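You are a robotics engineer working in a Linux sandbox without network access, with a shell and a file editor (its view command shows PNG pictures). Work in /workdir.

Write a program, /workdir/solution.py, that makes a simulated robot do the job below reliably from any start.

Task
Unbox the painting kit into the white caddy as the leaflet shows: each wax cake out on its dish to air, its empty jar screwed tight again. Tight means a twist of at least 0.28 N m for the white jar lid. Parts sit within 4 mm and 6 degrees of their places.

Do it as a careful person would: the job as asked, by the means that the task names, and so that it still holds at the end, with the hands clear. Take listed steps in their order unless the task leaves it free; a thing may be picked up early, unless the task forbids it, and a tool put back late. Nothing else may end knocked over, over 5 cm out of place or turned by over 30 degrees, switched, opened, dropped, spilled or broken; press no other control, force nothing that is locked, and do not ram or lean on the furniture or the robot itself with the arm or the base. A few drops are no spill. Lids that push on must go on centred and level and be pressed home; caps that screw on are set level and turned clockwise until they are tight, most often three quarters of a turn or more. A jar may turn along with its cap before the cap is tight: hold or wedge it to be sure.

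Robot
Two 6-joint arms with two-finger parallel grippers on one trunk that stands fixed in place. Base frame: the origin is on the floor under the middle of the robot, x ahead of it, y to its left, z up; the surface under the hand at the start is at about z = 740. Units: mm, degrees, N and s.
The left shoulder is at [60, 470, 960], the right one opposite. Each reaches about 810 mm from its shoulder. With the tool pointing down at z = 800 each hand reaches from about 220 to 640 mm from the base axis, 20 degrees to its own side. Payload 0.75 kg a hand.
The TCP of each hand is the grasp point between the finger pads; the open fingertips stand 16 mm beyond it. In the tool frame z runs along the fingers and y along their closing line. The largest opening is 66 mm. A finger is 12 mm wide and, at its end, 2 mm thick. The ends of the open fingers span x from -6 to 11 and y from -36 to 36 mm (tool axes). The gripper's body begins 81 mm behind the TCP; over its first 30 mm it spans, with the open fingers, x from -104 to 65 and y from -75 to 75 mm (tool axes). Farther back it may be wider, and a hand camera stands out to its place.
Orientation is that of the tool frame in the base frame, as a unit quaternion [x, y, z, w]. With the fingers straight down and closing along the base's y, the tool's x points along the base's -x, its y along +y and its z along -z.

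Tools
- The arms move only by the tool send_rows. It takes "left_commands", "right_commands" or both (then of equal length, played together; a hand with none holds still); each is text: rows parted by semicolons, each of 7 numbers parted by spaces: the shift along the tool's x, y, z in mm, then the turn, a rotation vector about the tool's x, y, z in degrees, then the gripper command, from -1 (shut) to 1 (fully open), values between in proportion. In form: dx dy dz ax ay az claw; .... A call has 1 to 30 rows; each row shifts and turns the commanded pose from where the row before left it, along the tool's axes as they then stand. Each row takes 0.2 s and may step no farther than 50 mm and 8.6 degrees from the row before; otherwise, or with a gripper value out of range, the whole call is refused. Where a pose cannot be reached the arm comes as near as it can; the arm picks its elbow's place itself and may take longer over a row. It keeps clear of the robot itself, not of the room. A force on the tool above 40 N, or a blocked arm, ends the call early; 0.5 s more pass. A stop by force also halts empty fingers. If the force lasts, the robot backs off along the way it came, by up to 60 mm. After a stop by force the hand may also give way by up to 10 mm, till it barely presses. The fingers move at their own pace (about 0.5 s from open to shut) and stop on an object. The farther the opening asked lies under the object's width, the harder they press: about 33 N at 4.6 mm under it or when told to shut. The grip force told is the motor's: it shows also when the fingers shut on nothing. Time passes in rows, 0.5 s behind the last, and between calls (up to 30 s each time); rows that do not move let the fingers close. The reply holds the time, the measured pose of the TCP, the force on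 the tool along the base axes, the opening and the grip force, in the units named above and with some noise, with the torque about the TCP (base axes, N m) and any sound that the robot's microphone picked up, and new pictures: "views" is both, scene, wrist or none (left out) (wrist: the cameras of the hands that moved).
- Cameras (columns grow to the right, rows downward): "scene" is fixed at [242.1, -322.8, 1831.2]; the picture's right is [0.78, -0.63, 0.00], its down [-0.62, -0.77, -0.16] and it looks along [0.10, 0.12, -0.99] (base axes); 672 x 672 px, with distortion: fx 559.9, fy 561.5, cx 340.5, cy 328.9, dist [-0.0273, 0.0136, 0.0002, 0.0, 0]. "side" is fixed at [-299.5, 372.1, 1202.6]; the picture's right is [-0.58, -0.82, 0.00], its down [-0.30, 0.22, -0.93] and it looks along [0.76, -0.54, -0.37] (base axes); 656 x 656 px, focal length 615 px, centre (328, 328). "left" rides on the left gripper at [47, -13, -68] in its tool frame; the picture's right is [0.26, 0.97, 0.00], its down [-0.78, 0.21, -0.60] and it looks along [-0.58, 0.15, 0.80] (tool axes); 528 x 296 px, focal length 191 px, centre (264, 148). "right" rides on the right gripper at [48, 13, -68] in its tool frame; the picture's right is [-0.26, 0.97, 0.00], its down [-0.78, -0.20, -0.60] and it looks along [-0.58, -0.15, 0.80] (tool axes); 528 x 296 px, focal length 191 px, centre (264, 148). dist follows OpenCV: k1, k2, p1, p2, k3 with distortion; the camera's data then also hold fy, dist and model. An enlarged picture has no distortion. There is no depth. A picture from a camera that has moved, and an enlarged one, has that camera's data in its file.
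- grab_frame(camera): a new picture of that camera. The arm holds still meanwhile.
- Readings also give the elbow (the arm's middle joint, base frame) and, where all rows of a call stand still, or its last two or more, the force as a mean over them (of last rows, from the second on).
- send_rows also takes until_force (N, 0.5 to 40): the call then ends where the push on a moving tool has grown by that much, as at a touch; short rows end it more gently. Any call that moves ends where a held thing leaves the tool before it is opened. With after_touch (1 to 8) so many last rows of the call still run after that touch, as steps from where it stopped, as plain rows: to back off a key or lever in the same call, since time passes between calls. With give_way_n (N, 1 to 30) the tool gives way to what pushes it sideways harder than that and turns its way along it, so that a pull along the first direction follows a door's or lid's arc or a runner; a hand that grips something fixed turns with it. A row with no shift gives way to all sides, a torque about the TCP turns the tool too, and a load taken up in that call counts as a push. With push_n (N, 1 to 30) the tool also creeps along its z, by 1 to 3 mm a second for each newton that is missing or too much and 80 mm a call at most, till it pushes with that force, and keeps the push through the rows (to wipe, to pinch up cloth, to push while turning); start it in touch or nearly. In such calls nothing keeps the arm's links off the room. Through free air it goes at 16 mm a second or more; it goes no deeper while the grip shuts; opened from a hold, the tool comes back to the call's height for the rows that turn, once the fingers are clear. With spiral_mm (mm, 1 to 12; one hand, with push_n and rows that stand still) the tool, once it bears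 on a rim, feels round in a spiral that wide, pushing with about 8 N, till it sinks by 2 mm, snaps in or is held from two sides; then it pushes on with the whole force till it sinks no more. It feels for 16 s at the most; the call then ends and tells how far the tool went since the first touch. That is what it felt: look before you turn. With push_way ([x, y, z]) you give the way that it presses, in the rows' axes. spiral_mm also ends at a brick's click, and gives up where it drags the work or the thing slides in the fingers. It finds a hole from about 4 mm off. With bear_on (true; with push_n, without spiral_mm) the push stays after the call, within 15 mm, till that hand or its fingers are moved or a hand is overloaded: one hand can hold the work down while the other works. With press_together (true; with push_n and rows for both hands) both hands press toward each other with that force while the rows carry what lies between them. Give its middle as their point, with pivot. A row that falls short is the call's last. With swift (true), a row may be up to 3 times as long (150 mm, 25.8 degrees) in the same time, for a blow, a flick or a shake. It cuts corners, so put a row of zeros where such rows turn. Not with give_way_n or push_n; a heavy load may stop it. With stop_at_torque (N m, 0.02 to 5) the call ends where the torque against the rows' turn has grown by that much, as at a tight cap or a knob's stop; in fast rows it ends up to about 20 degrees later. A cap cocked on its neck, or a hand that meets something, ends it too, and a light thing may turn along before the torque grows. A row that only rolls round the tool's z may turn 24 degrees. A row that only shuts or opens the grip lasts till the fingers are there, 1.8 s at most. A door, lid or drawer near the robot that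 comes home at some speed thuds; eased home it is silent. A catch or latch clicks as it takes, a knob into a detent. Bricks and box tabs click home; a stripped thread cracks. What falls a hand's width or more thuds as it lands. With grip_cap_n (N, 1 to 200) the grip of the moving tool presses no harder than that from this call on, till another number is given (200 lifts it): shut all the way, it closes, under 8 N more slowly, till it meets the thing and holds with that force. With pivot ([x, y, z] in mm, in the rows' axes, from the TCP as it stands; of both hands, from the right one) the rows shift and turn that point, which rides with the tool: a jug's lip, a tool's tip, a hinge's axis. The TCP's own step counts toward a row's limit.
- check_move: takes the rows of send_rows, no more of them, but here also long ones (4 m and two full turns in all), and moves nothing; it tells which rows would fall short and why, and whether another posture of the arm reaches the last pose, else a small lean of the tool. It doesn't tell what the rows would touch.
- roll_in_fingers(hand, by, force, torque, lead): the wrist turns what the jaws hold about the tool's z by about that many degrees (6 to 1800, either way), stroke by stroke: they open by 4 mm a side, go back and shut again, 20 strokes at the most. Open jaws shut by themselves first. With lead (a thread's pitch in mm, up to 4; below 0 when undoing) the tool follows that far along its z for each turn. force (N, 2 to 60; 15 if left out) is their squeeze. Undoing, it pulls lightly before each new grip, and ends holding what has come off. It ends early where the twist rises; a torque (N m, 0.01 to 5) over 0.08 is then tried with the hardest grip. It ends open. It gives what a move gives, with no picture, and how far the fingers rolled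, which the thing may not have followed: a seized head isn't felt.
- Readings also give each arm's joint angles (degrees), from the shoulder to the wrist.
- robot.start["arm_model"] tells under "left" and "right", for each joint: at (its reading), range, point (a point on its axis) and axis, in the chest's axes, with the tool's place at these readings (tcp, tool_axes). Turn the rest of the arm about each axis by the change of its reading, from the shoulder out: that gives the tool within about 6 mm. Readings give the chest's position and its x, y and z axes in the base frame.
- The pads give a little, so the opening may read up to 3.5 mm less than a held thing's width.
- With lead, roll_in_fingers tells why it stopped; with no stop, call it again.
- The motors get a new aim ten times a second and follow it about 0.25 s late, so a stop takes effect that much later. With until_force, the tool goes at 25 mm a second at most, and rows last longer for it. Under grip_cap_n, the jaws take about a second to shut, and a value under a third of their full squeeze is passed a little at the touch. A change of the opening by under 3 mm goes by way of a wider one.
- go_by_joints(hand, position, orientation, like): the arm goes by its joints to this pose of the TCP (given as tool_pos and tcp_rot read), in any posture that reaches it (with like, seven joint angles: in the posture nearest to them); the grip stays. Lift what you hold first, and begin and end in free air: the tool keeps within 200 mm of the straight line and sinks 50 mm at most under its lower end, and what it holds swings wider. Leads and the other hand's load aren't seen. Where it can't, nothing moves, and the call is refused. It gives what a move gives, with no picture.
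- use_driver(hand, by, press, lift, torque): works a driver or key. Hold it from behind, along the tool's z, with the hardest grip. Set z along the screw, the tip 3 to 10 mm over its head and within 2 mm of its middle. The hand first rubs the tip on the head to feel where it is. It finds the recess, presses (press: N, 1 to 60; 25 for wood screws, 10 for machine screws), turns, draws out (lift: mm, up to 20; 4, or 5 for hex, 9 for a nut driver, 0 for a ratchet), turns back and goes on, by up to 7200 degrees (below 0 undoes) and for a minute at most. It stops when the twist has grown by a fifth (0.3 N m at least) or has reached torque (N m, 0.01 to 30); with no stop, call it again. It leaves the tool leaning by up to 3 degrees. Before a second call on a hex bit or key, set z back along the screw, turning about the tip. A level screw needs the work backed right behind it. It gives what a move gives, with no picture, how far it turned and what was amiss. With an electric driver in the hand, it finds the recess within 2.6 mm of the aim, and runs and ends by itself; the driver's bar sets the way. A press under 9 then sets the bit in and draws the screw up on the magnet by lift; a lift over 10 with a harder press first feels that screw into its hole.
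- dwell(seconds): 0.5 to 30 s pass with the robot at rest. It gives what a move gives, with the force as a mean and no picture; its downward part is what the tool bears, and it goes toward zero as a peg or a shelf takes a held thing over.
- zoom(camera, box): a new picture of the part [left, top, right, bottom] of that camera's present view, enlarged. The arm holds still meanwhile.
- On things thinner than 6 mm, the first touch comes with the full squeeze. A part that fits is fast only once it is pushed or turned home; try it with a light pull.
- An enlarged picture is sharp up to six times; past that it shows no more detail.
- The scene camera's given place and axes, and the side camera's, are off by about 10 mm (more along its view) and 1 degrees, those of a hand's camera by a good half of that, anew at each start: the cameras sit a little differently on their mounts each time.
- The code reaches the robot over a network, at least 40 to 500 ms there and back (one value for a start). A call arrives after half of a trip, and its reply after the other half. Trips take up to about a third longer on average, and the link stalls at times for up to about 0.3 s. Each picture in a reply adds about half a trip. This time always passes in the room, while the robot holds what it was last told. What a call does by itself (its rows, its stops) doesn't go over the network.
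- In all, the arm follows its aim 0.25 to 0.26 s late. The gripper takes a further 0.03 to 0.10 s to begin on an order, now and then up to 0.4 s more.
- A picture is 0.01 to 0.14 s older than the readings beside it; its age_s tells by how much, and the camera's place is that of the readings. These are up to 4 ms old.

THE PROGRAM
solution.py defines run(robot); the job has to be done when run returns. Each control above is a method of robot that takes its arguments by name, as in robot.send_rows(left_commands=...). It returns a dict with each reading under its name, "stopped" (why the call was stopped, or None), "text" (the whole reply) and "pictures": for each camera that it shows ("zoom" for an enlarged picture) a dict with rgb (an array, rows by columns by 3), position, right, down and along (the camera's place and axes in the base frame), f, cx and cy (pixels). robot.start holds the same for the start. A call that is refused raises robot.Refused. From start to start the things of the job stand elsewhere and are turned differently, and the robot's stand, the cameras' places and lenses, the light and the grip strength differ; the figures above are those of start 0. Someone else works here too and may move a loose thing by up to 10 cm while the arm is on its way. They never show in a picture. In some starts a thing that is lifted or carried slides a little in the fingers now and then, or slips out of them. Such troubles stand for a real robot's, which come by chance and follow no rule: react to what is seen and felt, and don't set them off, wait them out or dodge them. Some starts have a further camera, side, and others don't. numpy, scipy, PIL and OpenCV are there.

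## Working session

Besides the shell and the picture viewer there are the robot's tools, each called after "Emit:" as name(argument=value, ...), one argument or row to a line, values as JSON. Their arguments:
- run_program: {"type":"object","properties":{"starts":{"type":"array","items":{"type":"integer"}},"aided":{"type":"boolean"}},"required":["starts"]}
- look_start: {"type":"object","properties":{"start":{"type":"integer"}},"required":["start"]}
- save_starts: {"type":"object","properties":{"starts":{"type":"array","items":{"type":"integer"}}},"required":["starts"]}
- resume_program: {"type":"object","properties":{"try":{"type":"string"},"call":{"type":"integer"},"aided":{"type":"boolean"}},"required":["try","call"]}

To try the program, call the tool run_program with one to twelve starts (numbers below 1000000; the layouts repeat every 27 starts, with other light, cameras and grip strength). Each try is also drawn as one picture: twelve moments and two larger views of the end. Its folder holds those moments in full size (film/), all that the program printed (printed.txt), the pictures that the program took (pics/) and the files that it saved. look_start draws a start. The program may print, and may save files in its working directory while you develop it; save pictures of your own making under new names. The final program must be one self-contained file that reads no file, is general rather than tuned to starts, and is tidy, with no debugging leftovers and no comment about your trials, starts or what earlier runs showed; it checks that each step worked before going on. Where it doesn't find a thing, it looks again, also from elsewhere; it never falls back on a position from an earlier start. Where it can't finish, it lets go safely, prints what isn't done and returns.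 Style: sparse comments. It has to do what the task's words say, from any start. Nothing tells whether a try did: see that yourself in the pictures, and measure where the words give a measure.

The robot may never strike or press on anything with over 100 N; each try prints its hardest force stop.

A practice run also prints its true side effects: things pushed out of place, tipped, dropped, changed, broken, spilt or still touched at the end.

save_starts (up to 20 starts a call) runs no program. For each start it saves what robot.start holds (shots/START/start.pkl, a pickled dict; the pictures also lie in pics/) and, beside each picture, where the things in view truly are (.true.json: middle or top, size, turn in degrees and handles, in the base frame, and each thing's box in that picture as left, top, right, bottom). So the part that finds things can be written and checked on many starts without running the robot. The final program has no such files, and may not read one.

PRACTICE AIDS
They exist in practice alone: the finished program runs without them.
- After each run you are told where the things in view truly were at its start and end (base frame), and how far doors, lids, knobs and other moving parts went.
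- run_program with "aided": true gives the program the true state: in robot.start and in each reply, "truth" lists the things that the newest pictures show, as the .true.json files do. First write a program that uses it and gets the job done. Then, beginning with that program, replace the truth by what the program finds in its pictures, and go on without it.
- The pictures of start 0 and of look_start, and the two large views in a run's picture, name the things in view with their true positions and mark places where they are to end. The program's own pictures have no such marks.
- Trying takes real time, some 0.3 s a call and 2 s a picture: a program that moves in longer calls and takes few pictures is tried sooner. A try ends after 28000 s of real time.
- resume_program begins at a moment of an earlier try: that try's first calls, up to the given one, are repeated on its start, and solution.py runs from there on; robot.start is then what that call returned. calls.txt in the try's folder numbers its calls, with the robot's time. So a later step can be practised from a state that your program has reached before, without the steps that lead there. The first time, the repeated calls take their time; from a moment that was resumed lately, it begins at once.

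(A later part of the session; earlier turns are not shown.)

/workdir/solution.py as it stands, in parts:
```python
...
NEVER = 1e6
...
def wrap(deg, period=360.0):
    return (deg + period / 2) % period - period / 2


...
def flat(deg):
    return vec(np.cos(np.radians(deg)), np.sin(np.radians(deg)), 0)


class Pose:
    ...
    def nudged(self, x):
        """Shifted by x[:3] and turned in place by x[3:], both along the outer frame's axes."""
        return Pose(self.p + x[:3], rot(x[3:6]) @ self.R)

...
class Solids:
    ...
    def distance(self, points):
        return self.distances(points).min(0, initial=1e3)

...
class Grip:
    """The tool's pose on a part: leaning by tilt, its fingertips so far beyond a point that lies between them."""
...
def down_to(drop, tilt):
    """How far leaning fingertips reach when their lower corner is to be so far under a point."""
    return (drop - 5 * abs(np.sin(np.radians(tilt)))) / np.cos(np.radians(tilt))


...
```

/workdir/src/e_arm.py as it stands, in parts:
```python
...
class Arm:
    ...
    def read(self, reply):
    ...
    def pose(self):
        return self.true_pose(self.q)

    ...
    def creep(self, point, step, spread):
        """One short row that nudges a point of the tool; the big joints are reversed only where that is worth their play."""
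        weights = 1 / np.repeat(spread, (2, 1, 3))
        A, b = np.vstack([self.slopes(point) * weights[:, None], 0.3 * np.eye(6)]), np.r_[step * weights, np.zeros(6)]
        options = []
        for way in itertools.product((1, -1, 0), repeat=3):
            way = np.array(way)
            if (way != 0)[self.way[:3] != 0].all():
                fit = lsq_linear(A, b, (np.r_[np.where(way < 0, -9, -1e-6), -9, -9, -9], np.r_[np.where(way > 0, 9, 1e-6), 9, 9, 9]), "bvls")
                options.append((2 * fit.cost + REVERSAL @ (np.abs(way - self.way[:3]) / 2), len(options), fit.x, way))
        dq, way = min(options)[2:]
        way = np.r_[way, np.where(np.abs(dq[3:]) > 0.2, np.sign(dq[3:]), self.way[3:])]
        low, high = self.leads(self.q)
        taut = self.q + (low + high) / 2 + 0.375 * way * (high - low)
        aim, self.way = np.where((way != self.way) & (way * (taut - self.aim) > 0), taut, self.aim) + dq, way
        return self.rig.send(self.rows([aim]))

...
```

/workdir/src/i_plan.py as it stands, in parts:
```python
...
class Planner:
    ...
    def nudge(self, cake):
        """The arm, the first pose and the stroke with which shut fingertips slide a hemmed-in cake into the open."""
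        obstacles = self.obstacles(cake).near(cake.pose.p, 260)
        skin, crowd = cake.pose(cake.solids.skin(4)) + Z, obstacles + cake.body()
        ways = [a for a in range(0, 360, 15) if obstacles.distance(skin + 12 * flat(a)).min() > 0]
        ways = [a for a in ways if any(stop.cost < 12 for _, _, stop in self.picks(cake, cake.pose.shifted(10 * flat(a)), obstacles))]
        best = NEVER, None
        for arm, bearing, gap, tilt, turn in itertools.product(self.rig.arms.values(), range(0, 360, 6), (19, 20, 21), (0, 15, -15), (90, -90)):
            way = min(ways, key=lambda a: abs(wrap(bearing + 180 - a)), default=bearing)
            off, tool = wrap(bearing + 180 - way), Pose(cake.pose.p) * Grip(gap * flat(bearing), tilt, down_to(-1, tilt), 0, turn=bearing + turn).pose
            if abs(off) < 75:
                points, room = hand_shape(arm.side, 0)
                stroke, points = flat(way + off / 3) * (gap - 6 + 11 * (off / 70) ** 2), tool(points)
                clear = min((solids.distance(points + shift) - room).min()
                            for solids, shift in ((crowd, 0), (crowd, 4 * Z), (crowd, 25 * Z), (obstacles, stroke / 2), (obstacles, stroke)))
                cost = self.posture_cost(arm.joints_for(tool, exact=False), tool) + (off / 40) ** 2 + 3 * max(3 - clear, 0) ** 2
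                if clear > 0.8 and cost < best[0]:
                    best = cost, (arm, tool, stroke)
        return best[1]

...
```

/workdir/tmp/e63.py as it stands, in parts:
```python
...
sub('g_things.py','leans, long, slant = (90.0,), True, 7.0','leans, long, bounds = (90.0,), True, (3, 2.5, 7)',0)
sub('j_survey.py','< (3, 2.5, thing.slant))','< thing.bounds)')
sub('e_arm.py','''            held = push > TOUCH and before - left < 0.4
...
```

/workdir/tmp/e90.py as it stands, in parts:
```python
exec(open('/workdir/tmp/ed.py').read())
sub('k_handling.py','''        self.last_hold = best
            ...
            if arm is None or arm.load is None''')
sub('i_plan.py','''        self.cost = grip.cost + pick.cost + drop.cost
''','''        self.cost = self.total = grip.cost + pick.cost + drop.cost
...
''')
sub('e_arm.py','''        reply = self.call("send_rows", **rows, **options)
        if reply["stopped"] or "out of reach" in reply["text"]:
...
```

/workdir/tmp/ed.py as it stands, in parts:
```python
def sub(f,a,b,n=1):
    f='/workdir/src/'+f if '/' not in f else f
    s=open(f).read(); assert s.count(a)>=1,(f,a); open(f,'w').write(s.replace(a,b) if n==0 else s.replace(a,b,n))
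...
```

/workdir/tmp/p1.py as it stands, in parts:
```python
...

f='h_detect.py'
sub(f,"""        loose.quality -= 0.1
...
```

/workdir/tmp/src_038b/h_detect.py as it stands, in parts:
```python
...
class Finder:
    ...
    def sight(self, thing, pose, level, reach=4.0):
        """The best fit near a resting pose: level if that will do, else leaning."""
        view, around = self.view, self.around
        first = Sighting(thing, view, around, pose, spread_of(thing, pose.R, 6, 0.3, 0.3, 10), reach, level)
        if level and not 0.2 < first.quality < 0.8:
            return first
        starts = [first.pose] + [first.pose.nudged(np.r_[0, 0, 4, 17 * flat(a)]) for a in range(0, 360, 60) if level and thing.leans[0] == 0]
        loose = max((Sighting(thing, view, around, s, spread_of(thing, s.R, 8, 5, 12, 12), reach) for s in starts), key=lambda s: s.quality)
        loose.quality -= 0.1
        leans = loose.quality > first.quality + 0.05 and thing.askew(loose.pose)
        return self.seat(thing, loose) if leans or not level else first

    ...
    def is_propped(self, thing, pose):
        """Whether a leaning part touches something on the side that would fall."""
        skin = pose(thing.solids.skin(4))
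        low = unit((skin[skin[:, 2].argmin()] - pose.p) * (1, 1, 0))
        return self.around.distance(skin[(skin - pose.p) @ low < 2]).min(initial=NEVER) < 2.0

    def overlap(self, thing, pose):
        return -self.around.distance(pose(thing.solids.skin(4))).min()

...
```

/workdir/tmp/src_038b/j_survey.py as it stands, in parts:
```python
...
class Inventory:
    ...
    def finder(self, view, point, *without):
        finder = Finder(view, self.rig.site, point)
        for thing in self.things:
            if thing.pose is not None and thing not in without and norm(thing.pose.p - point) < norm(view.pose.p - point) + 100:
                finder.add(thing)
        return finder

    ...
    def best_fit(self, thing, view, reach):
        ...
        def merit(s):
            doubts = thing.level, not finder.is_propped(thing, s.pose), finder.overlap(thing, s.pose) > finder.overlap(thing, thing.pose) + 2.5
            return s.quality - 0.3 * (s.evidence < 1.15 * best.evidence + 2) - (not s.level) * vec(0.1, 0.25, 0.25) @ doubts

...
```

```bash
cd /workdir && cat > tmp/e91.py <<'EOF'
exec(open('/workdir/tmp/ed.py').read())
sub('e_arm.py','''                fit = lsq_linear(A, b, (np.r_[np.where(way < 0, -9, -1e-6), -9, -9, -9], np.r_[np.where(way > 0, 9, 1e-6), 9, 9, 9]), "bvls")
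''','''                bounds = np.r_[np.where(way < 0, -9, -1e-6), -9, -9, -9], np.r_[np.where(way > 0, 9, 1e-6), 9, 9, 9]
                fit = lsq_linear(A, b, bounds, "bvls")
''')
sub('h_detect.py','''        starts = [first.pose] + [first.pose.nudged(np.r_[0, 0, 4, 17 * flat(a)]) for a in range(0, 360, 60) if level and thing.leans[0] == 0]
''','''        starts = [first.pose]
        if level and thing.leans[0] == 0:
            starts += [first.pose.nudged(np.r_[0, 0, 4, 17 * flat(a)]) for a in range(0, 360, 60)]
''')
sub('i_plan.py','''        best = NEVER, None
        for arm, bearing, gap, tilt, turn in itertools.product(self.rig.arms.values(), range(0, 360, 6), (19, 20, 21), (0, 15, -15), (90, -90)):
''','''        choices = itertools.product(self.rig.arms.values(), range(0, 360, 6), (19, 20, 21), (0, 15, -15), (90, -90))
        best = NEVER, None
        for arm, bearing, gap, tilt, turn in choices:
''')
sub('i_plan.py','''            off, tool = wrap(bearing + 180 - way), Pose(cake.pose.p) * Grip(gap * flat(bearing), tilt, down_to(-1, tilt), 0, turn=bearing + turn).pose
            if abs(off) < 75:
''','''            off = wrap(bearing + 180 - way)
            if abs(off) < 75:
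                tool = Pose(cake.pose.p) * Grip(gap * flat(bearing), tilt, down_to(-1, tilt), 0, turn=bearing + turn).pose
''')
sub('i_plan.py','''                clear = min((solids.distance(points + shift) - room).min()
                            for solids, shift in ((crowd, 0), (crowd, 4 * Z), (crowd, 25 * Z), (obstacles, stroke / 2), (obstacles, stroke)))
''','''                stages = (crowd, 0), (crowd, 4 * Z), (crowd, 25 * Z), (obstacles, stroke / 2), (obstacles, stroke)
                clear = min((solids.distance(points + shift) - room).min() for solids, shift in stages)
''')
sub('j_survey.py','''            doubts = thing.level, not finder.is_propped(thing, s.pose), finder.overlap(thing, s.pose) > finder.overlap(thing, thing.pose) + 2.5
''','''            cuts_in = finder.overlap(thing, s.pose) > finder.overlap(thing, thing.pose) + 2.5
            doubts = thing.level, not finder.is_propped(thing, s.pose), cuts_in
''')
EOF
python3 tmp/e91.py && ./build.sh && python3 tmp/unused.py solution.py && python3 -c "import solution" && grep -n "#" solution.py | cut -c1-170
```

```text
never loaded: ['_']
tint 1172 {'light', 'shade'}
on_rim 1191 {'goal'}
tint 1329 {'shade'}
longest line 140 0
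176:# ---------------------------------------------------------------- pictures and edge fitting
372:# ---------------------------------------------------------------- the caddy, the board and the cartons
373:# The work frame starts under the caddy's middle, with x toward its tall rail and the base frame's heights.
541:# ---------------------------------------------------------------- kinematics and the hand's shape
544:# The shoulder is kept from leaning far back, where the upper arm could meet a wall.
647:# ---------------------------------------------------------------- one arm: where it truly is, and how to move it
720:    # -- seeing
796:    # -- moving
1007:# ---------------------------------------------------------------- the camera over the table
1102:# ---------------------------------------------------------------- the parts of the kit
1103:# A part's frame starts in its middle, with z up as the part is to stand in the caddy.
1343:# ---------------------------------------------------------------- finding the parts in a picture
1506:# ---------------------------------------------------------------- choosing an arm, a grip and a way
1508:STAND = box((-300, 165), (-600, 600), (0, 835))  # in the base frame
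1509:WALL = box((-900, 900), (-900, -600), (0, 2000))  # in the work frame
1785:# ---------------------------------------------------------------- keeping track of where everything is
1999:# ---------------------------------------------------------------- picking up and setting down
2362:# ---------------------------------------------------------------- the jars' lids
2660:# ---------------------------------------------------------------- the job
```

Emit:
run_program(
  starts=[200,218,219,220,221,225,234,240],
  aided=false,
)

```text
start 200: the program ran to its end; ended at 618 s after 406 calls; force stops 0; side effects: none; picture: runs/040_start200/film.png
truly, at the start (base frame, mm): wax jar middle [309.0, 312.0, 767.0], turned -15.0 degrees; pink wax cake middle [315.0, 275.0, 758.0], turned -90.0 degrees; lilac sorting tray middle [409.0, 253.0, 761.0], turned -84.0 degrees; pink placing pen middle [377.0, -283.0, 778.0], turned 90.0 degrees; pink drill tube middle [363.0, -488.0, 767.0], turned 170.0 degrees; wax jar middle [487.0, 309.0, 767.0], turned 131.0 degrees; blue wax cake middle [315.0, 179.0, 758.0], turned -90.0 degrees; lilac sorting tray middle [489.0, 219.0, 761.0], turned -95.0 degrees; blue placing pen middle [377.0, -393.0, 778.0], turned 90.0 degrees; blue drill tube middle [573.0, -237.0, 767.0], turned 9.0 degrees; guarded tweezers middle [377.0, -337.0, 774.0], turned 90.0 degrees; white jar lid middle [309.0, 312.0, 778.0], turned -15.0 degrees; white jar lid middle [487.0, 309.0, 778.0], turned 131.0 degrees; white desk caddy middle [420.0, -55.0, 775.0], turned -90.0 degrees; unboxing project board middle [395.0, -55.0, 744.0], turned -90.0 degrees; purple kit carton middle [395.0, 227.0, 759.0], turned -90.0 degrees
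truly, at the end (base frame, mm): wax jar middle [359.0, -161.0, 771.0], turned 154.0 degrees; pink wax cake middle [358.0, -18.0, 766.0], turned 165.0 degrees; lilac sorting tray middle [419.0, -117.0, 768.0], turned 90.0 degrees; pink placing pen middle [485.0, -3.0, 817.0], turned -119.0 degrees; pink drill tube middle [484.0, 50.0, 803.0], turned 23.0 degrees; wax jar middle [359.0, 51.0, 771.0], turned 0.0 degrees; blue wax cake middle [359.0, -92.0, 766.0], turned 40.0 degrees; lilac sorting tray middle [419.0, 7.0, 768.0], turned -90.0 degrees; blue placing pen middle [485.0, -107.0, 817.0], turned -128.0 degrees; blue drill tube middle [486.0, -160.0, 803.0], turned 12.0 degrees; guarded tweezers middle [485.0, -56.0, 817.0], turned -90.0 degrees; white jar lid middle [359.0, -161.0, 782.0], turned 154.0 degrees; white jar lid middle [359.0, 51.0, 782.0], turned 0.0 degrees; purple kit carton middle [395.0, 227.0, 759.0], turned -90.0 degrees; upturned carton top middle [394.0, -338.0, 763.0], turned -90.0 degrees; unboxing project board middle [395.0, -55.0, 744.0], turned -90.0 degrees
All parts are in the caddy, and both lids are tight.

start 218: the program ran to its end; ended at 1186 s after 744 calls; force stops 0; side effects: none; picture: runs/040_start218/film.png
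truly, at the start (base frame, mm): wax jar middle [321.0, 178.0, 767.0], turned 61.0 degrees; pink wax cake middle [315.0, 275.0, 758.0], turned -90.0 degrees; lilac sorting tray middle [415.0, 168.0, 761.0], turned 90.0 degrees; pink placing pen middle [377.0, -283.0, 778.0], turned 90.0 degrees; pink drill tube middle [545.0, -215.0, 776.0], turned 161.0 degrees; wax jar middle [291.0, 36.0, 763.0], turned -109.0 degrees; blue wax cake middle [320.0, 178.0, 762.0], turned -18.0 degrees; lilac sorting tray middle [492.0, 243.0, 761.0], turned 78.0 degrees; blue placing pen middle [377.0, -393.0, 778.0], turned 90.0 degrees; blue drill tube middle [569.0, -342.0, 767.0], turned -141.0 degrees; guarded tweezers middle [377.0, -337.0, 774.0], turned 90.0 degrees; white jar lid middle [321.0, 178.0, 778.0], turned 61.0 degrees; white jar lid middle [291.0, 36.0, 774.0], turned -109.0 degrees; purple kit carton middle [395.0, 227.0, 759.0], turned -90.0 degrees; white desk caddy middle [420.0, -55.0, 775.0], turned -90.0 degrees; unboxing project board middle [395.0, -55.0, 744.0], turned -90.0 degrees
truly, at the end (base frame, mm): wax jar middle [359.0, 50.0, 771.0], turned -19.0 degrees; pink wax cake middle [359.0, -20.0, 766.0], turned 153.0 degrees; lilac sorting tray middle [419.0, -117.0, 768.0], turned 90.0 degrees; pink placing pen middle [485.0, -4.0, 817.0], turned -100.0 degrees; pink drill tube middle [486.0, 50.0, 803.0], turned 144.0 degrees; wax jar middle [359.0, -160.0, 771.0], turned -32.0 degrees; blue wax cake middle [360.0, -90.0, 766.0], turned -56.0 degrees; lilac sorting tray middle [419.0, 7.0, 768.0], turned 90.0 degrees; blue placing pen middle [485.0, -107.0, 817.0], turned -134.0 degrees; blue drill tube middle [485.0, -160.0, 803.0], turned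 -61.0 degrees; guarded tweezers middle [486.0, -56.0, 817.0], turned -90.0 degrees; white jar lid middle [359.0, 50.0, 782.0], turned -33.0 degrees; white jar lid middle [359.0, -160.0, 782.0], turned -32.0 degrees; purple kit carton middle [395.0, 227.0, 759.0], turned -90.0 degrees; upturned carton top middle [395.0, -341.0, 763.0], turned -90.0 degrees; unboxing project board middle [395.0, -55.0, 744.0], turned -90.0 degrees
Trying again: the lilac tray is not to be seen
All parts are in the caddy, and both lids are tight.

start 219: the program ran to its end; ended at 661 s after 430 calls; force stops 0; side effects: none; picture: runs/040_start219/film.png
truly, at the start (base frame, mm): wax jar middle [290.0, 34.0, 763.0], turned 143.0 degrees; pink wax cake middle [316.0, 276.0, 758.0], turned -95.0 degrees; lilac sorting tray middle [401.0, 227.0, 761.0], turned -90.0 degrees; pink placing pen middle [377.0, -282.0, 778.0], turned 90.0 degrees; pink drill tube middle [553.0, -431.0, 776.0], turned 84.0 degrees; wax jar middle [340.0, 254.0, 773.0], turned -126.0 degrees; blue wax cake middle [315.0, 179.0, 758.0], turned -90.0 degrees; lilac sorting tray middle [480.0, 227.0, 761.0], turned -90.0 degrees; blue placing pen middle [377.0, -392.0, 778.0], turned 90.0 degrees; blue drill tube middle [383.0, -429.0, 780.0], turned -61.0 degrees; guarded tweezers middle [377.0, -337.0, 774.0], turned 90.0 degrees; white jar lid middle [290.0, 34.0, 774.0], turned 143.0 degrees; white jar lid middle [344.0, 244.0, 775.0], turned -126.0 degrees; white desk caddy middle [420.0, -55.0, 775.0], turned -90.0 degrees; unboxing project board middle [395.0, -55.0, 744.0], turned -90.0 degrees; purple kit carton middle [395.0, 227.0, 759.0], turned -90.0 degrees
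truly, at the end (base frame, mm): wax jar middle [358.0, 50.0, 771.0], turned -123.0 degrees; pink wax cake middle [358.0, -17.0, 766.0], turned 112.0 degrees; lilac sorting tray middle [418.0, 7.0, 768.0], turned 90.0 degrees; pink placing pen middle [485.0, -3.0, 817.0], turned -111.0 degrees; pink drill tube middle [485.0, 51.0, 803.0], turned -112.0 degrees; wax jar middle [358.0, -160.0, 771.0], turned -93.0 degrees; blue wax cake middle [359.0, -90.0, 766.0], turned 146.0 degrees; lilac sorting tray middle [418.0, -118.0, 768.0], turned 90.0 degrees; blue placing pen middle [484.0, -107.0, 817.0], turned -124.0 degrees; blue drill tube middle [485.0, -161.0, 803.0], turned 118.0 degrees; guarded tweezers middle [485.0, -54.0, 817.0], turned -90.0 degrees; white jar lid middle [358.0, 50.0, 782.0], turned -123.0 degrees; white jar lid middle [358.0, -160.0, 782.0], turned -93.0 degrees; purple kit carton middle [395.0, 227.0, 759.0], turned -90.0 degrees; upturned carton top middle [395.0, -339.0, 763.0], turned -90.0 degrees; unboxing project board middle [395.0, -55.0, 744.0], turned -90.0 degrees
All parts are in the caddy, and both lids are tight.

start 220: the program ran to its end; ended at 628 s after 436 calls; force stops 0; side effects: none; picture: runs/040_start220/film.png
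truly, at the start (base frame, mm): wax jar middle [385.0, 310.0, 759.0], turned -109.0 degrees; pink wax cake middle [367.0, 223.0, 758.0], turned -91.0 degrees; lilac sorting tray middle [395.0, 215.0, 768.0], turned -136.0 degrees; pink placing pen middle [427.0, -332.0, 778.0], turned 90.0 degrees; pink drill tube middle [526.0, -380.0, 780.0], turned 55.0 degrees; wax jar middle [312.0, -47.0, 763.0], turned -47.0 degrees; blue wax cake middle [365.0, 129.0, 758.0], turned -90.0 degrees; lilac sorting tray middle [530.0, 177.0, 761.0], turned -90.0 degrees; blue placing pen middle [427.0, -443.0, 778.0], turned 90.0 degrees; blue drill tube middle [453.0, -295.0, 780.0], turned -112.0 degrees; guarded tweezers middle [427.0, -387.0, 774.0], turned 90.0 degrees; white jar lid middle [385.0, 313.0, 769.0], turned -109.0 degrees; white jar lid middle [312.0, -47.0, 774.0], turned -48.0 degrees; purple kit carton middle [445.0, 177.0, 759.0], turned -90.0 degrees; unboxing project board middle [445.0, -105.0, 744.0], turned -90.0 degrees; white desk caddy middle [470.0, -105.0, 775.0], turned -90.0 degrees
truly, at the end (base frame, mm): wax jar middle [410.0, 0.0, 771.0], turned 140.0 degrees; pink wax cake middle [408.0, -70.0, 766.0], turned -4.0 degrees; lilac sorting tray middle [468.0, -167.0, 768.0], turned -90.0 degrees; pink placing pen middle [535.0, -53.0, 817.0], turned -104.0 degrees; pink drill tube middle [535.0, 0.0, 803.0], turned 18.0 degrees; wax jar middle [409.0, -210.0, 771.0], turned 102.0 degrees; blue wax cake middle [409.0, -141.0, 766.0], turned 13.0 degrees; lilac sorting tray middle [468.0, -42.0, 768.0], turned -90.0 degrees; blue placing pen middle [535.0, -157.0, 817.0], turned -119.0 degrees; blue drill tube middle [534.0, -210.0,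 803.0], turned 172.0 degrees; guarded tweezers middle [535.0, -106.0, 817.0], turned -90.0 degrees; white jar lid middle [410.0, 0.0, 782.0], turned 140.0 degrees; white jar lid middle [409.0, -210.0, 782.0], turned 102.0 degrees
All parts are in the caddy, and both lids are tight.

start 221: the program ran to its end; ended at 839 s after 474 calls; force stops 0; side effects: none; picture: runs/040_start221/film.png
truly, at the start (base frame, mm): wax jar middle [358.0, 312.0, 767.0], turned 38.0 degrees; pink wax cake middle [365.0, 275.0, 758.0], turned -90.0 degrees; lilac sorting tray middle [424.0, 254.0, 761.0], turned 88.0 degrees; pink placing pen middle [427.0, -283.0, 778.0], turned 90.0 degrees; pink drill tube middle [567.0, -361.0, 780.0], turned 124.0 degrees; wax jar middle [315.0, 18.0, 763.0], turned 150.0 degrees; blue wax cake middle [365.0, 179.0, 758.0], turned -90.0 degrees; lilac sorting tray middle [525.0, 155.0, 761.0], turned -168.0 degrees; blue placing pen middle [427.0, -393.0, 778.0], turned 90.0 degrees; blue drill tube middle [640.0, -363.0, 752.0], turned -91.0 degrees; guarded tweezers middle [427.0, -337.0, 774.0], turned 90.0 degrees; white jar lid middle [358.0, 312.0, 778.0], turned 38.0 degrees; white jar lid middle [315.0, 18.0, 774.0], turned 150.0 degrees; purple kit carton middle [445.0, 227.0, 759.0], turned -90.0 degrees; white desk caddy middle [470.0, -55.0, 775.0], turned -90.0 degrees; unboxing project board middle [445.0, -55.0, 744.0], turned -90.0 degrees
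truly, at the end (base frame, mm): wax jar middle [409.0, -160.0, 771.0], turned -125.0 degrees; pink wax cake middle [408.0, -19.0, 766.0], turned 60.0 degrees; lilac sorting tray middle [469.0, 7.0, 768.0], turned 90.0 degrees; pink placing pen middle [535.0, -3.0, 817.0], turned -104.0 degrees; pink drill tube middle [534.0, 50.0, 803.0], turned 100.0 degrees; wax jar middle [409.0, 50.0, 771.0], turned 156.0 degrees; blue wax cake middle [409.0, -89.0, 766.0], turned 61.0 degrees; lilac sorting tray middle [469.0, -118.0, 768.0], turned 90.0 degrees; blue placing pen middle [535.0, -107.0, 817.0], turned -118.0 degrees; blue drill tube middle [535.0, -160.0, 803.0], turned -21.0 degrees; guarded tweezers middle [534.0, -55.0, 817.0], turned -90.0 degrees; white jar lid middle [409.0, -160.0, 782.0], turned -125.0 degrees; white jar lid middle [409.0, 50.0, 782.0], turned 156.0 degrees
Trying again: the lilac tray is not where it was thought to be
All parts are in the caddy, and both lids are tight.

start 225: the program ran to its end; ended at 679 s after 442 calls; force stops 0; side effects: none; picture: runs/040_start225/film.png
truly, at the start (base frame, mm): wax jar middle [335.0, 183.0, 773.0], turned -135.0 degrees; pink wax cake middle [317.0, 274.0, 758.0], turned -90.0 degrees; lilac sorting tray middle [369.0, 275.0, 761.0], turned -77.0 degrees; pink placing pen middle [377.0, -283.0, 778.0], turned 90.0 degrees; pink drill tube middle [585.0, -315.0, 767.0], turned 41.0 degrees; wax jar middle [575.0, 247.0, 758.0], turned -71.0 degrees; blue wax cake middle [307.0, 181.0, 758.0], turned -91.0 degrees; lilac sorting tray middle [480.0, 227.0, 761.0], turned -90.0 degrees; blue placing pen middle [377.0, -393.0, 778.0], turned 90.0 degrees;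 blue drill tube middle [569.0, -429.0, 767.0], turned 149.0 degrees; guarded tweezers middle [377.0, -337.0, 774.0], turned 90.0 degrees; white jar lid middle [346.0, 180.0, 775.0], turned -135.0 degrees; white jar lid middle [578.0, 247.0, 769.0], turned -71.0 degrees; white desk caddy middle [420.0, -55.0, 775.0], turned -90.0 degrees; unboxing project board middle [395.0, -55.0, 744.0], turned -90.0 degrees; purple kit carton middle [395.0, 227.0, 759.0], turned -90.0 degrees
truly, at the end (base frame, mm): wax jar middle [359.0, -160.0, 771.0], turned -57.0 degrees; pink wax cake middle [359.0, -20.0, 766.0], turned 2.0 degrees; lilac sorting tray middle [419.0, -117.0, 768.0], turned 90.0 degrees; pink placing pen middle [485.0, -3.0, 817.0], turned -148.0 degrees; pink drill tube middle [485.0, 50.0, 803.0], turned 109.0 degrees; wax jar middle [359.0, 51.0, 771.0], turned -42.0 degrees; blue wax cake middle [358.0, -90.0, 766.0], turned -153.0 degrees; lilac sorting tray middle [418.0, 8.0, 768.0], turned 90.0 degrees; blue placing pen middle [485.0, -107.0, 817.0], turned -134.0 degrees; blue drill tube middle [486.0, -160.0, 803.0], turned 159.0 degrees; guarded tweezers middle [485.0, -55.0, 817.0], turned -89.0 degrees; white jar lid middle [359.0, -160.0, 782.0], turned -57.0 degrees; white jar lid middle [359.0, 51.0, 782.0], turned -42.0 degrees; upturned carton top middle [395.0, -338.0, 763.0], turned -90.0 degrees; purple kit carton middle [395.0, 227.0, 759.0], turned -90.0 degrees; unboxing project board middle [395.0, -55.0, 744.0], turned -90.0 degrees
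Trying again: something is in the way of the left hand
All parts are in the caddy, and both lids are tight.

start 234: the program ran to its end; ended at 667 s after 452 calls; force stops 0; side effects: none; picture: runs/040_start234/film.png
truly, at the start (base frame, mm): wax jar middle [306.0, -105.0, 763.0], turned 57.0 degrees; pink wax cake middle [365.0, 225.0, 762.0], turned -90.0 degrees; lilac sorting tray middle [357.0, 213.0, 761.0], turned 80.0 degrees; pink placing pen middle [427.0, -333.0, 778.0], turned 90.0 degrees; pink drill tube middle [551.0, -360.0, 780.0], turned 76.0 degrees; wax jar middle [323.0, 14.0, 763.0], turned -123.0 degrees; blue wax cake middle [365.0, 129.0, 758.0], turned -90.0 degrees; lilac sorting tray middle [530.0, 177.0, 761.0], turned -90.0 degrees; blue placing pen middle [427.0, -443.0, 778.0], turned 90.0 degrees; blue drill tube middle [309.0, -213.0, 776.0], turned -78.0 degrees; guarded tweezers middle [427.0, -387.0, 774.0], turned 90.0 degrees; white jar lid middle [306.0, -105.0, 774.0], turned 57.0 degrees; white jar lid middle [323.0, 14.0, 774.0], turned -123.0 degrees; upturned carton top middle [445.0, -387.0, 763.0], turned -90.0 degrees; purple kit carton middle [445.0, 177.0, 759.0], turned -90.0 degrees; unboxing project board middle [445.0, -105.0, 744.0], turned -90.0 degrees
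truly, at the end (base frame, mm): wax jar middle [409.0, -1.0, 771.0], turned -146.0 degrees; pink wax cake middle [408.0, -70.0, 766.0], turned -173.0 degrees; lilac sorting tray middle [469.0, -166.0, 768.0], turned -90.0 degrees; pink placing pen middle [535.0, -53.0, 817.0], turned -101.0 degrees; pink drill tube middle [535.0, 1.0, 803.0], turned -12.0 degrees; wax jar middle [409.0, -210.0, 771.0], turned -64.0 degrees; blue wax cake middle [408.0, -142.0, 766.0], turned -21.0 degrees; lilac sorting tray middle [469.0, -43.0, 768.0], turned -90.0 degrees; blue placing pen middle [535.0, -157.0, 817.0], turned -128.0 degrees; blue drill tube middle [534.0, -210.0, 803.0], turned 62.0 degrees; guarded tweezers middle [534.0, -105.0, 817.0], turned -90.0 degrees; white jar lid middle [409.0, -1.0, 782.0], turned -146.0 degrees; white jar lid middle [409.0, -210.0, 782.0], turned -64.0 degrees
All parts are in the caddy, and both lids are tight.

start 240: the program ran to its end; ended at 748 s after 462 calls; force stops 0; side effects: none; picture: runs/040_start240/film.png
truly, at the start (base frame, mm): wax jar middle [360.0, 217.0, 767.0], turned -123.0 degrees; pink wax cake middle [365.0, 275.0, 758.0], turned -90.0 degrees; lilac sorting tray middle [450.0, 227.0, 761.0], turned -90.0 degrees; pink placing pen middle [427.0, -283.0, 778.0], turned 90.0 degrees; pink drill tube middle [625.0, -146.0, 767.0], turned -106.0 degrees; wax jar middle [351.0, 142.0, 767.0], turned -105.0 degrees; blue wax cake middle [365.0, 179.0, 758.0], turned -90.0 degrees; lilac sorting tray middle [526.0, 275.0, 761.0], turned -100.0 degrees; blue placing pen middle [427.0, -393.0, 778.0], turned 90.0 degrees; blue drill tube middle [632.0, -275.0, 752.0], turned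 90.0 degrees; guarded tweezers middle [427.0, -337.0, 774.0], turned 90.0 degrees; white jar lid middle [360.0, 217.0, 778.0], turned -123.0 degrees; white jar lid middle [351.0, 142.0, 778.0], turned -105.0 degrees; purple kit carton middle [445.0, 227.0, 759.0], turned -90.0 degrees; unboxing project board middle [445.0, -55.0, 744.0], turned -90.0 degrees; white desk caddy middle [470.0, -55.0, 775.0], turned -90.0 degrees
truly, at the end (base frame, mm): wax jar middle [409.0, -158.0, 771.0], turned 10.0 degrees; pink wax cake middle [409.0, -17.0, 766.0], turned 107.0 degrees; lilac sorting tray middle [471.0, 7.0, 768.0], turned 90.0 degrees; pink placing pen middle [536.0, -3.0, 817.0], turned -104.0 degrees; pink drill tube middle [536.0, 50.0, 803.0], turned -69.0 degrees; wax jar middle [411.0, 51.0, 771.0], turned 2.0 degrees; blue wax cake middle [411.0, -89.0, 766.0], turned 152.0 degrees; lilac sorting tray middle [470.0, -116.0, 768.0], turned 90.0 degrees; blue placing pen middle [535.0, -107.0, 817.0], turned -121.0 degrees; blue drill tube middle [536.0, -159.0, 803.0], turned 22.0 degrees; guarded tweezers middle [537.0, -55.0, 817.0], turned -90.0 degrees; white jar lid middle [409.0, -158.0, 782.0], turned 10.0 degrees; white jar lid middle [411.0, 51.0, 782.0], turned 2.0 degrees; purple kit carton middle [445.0, 227.0, 759.0], turned -90.0 degrees
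All parts are in the caddy, and both lids are tight.
```

View /workdir/runs/040_start218/film.png

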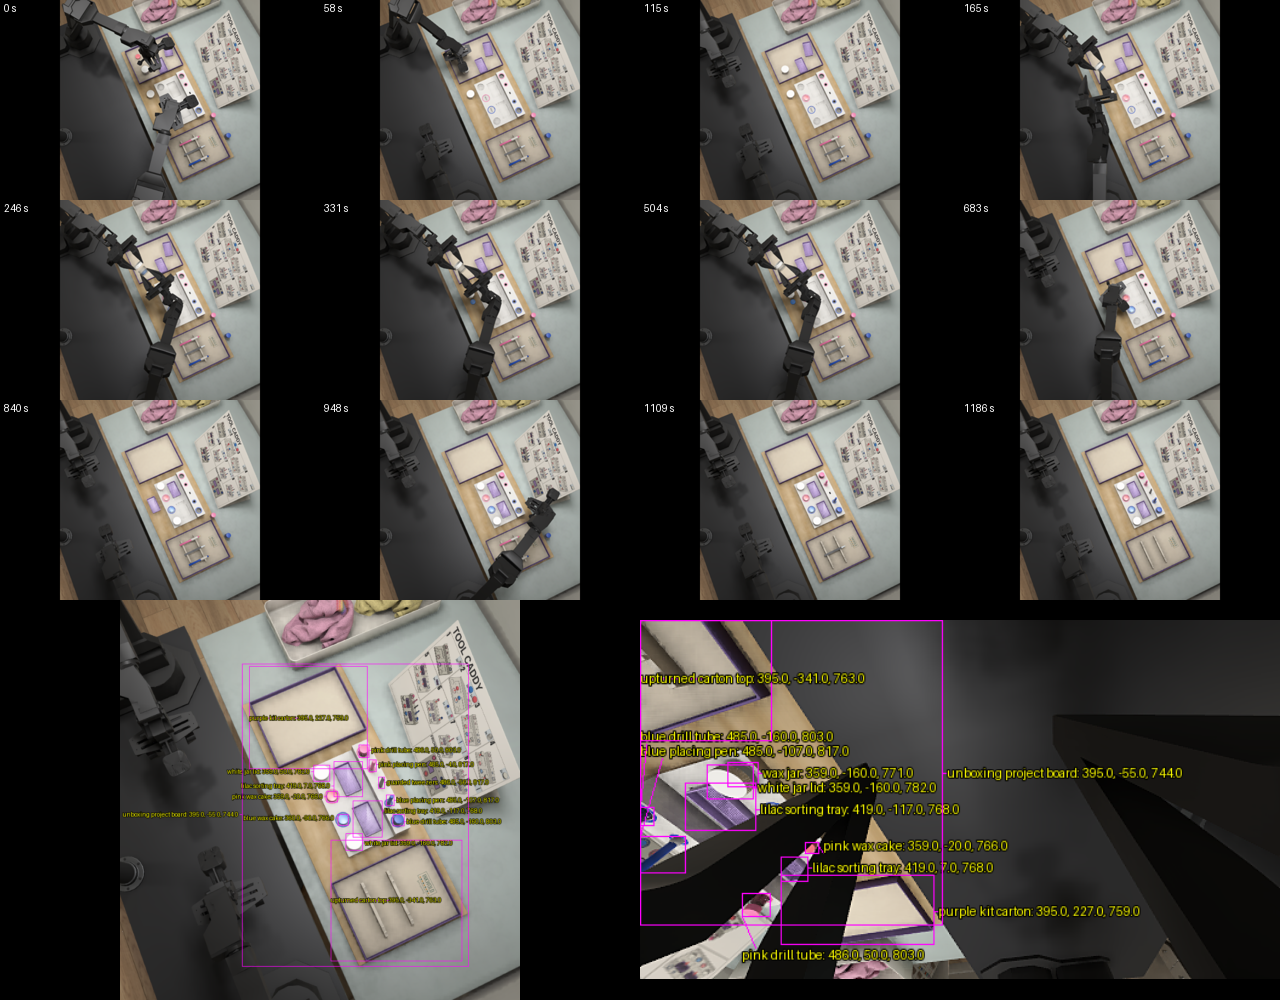

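```bash
cd /workdir; cp solution.py tmp/solution_040.py; rm -rf tmp/src_040; cp -r src tmp/src_040; ls runs/040_start225; tail -3 runs/040_start225/printed.txt; df -h /workdir | tail -1
```

```text
calls.txt
film
film.png
pics
printed.txt
solution.py
Trying again: something is in the way of the left hand
All parts are in the caddy, and both lids are tight.
/dev/vda        252G   17G   65G  21% /
```

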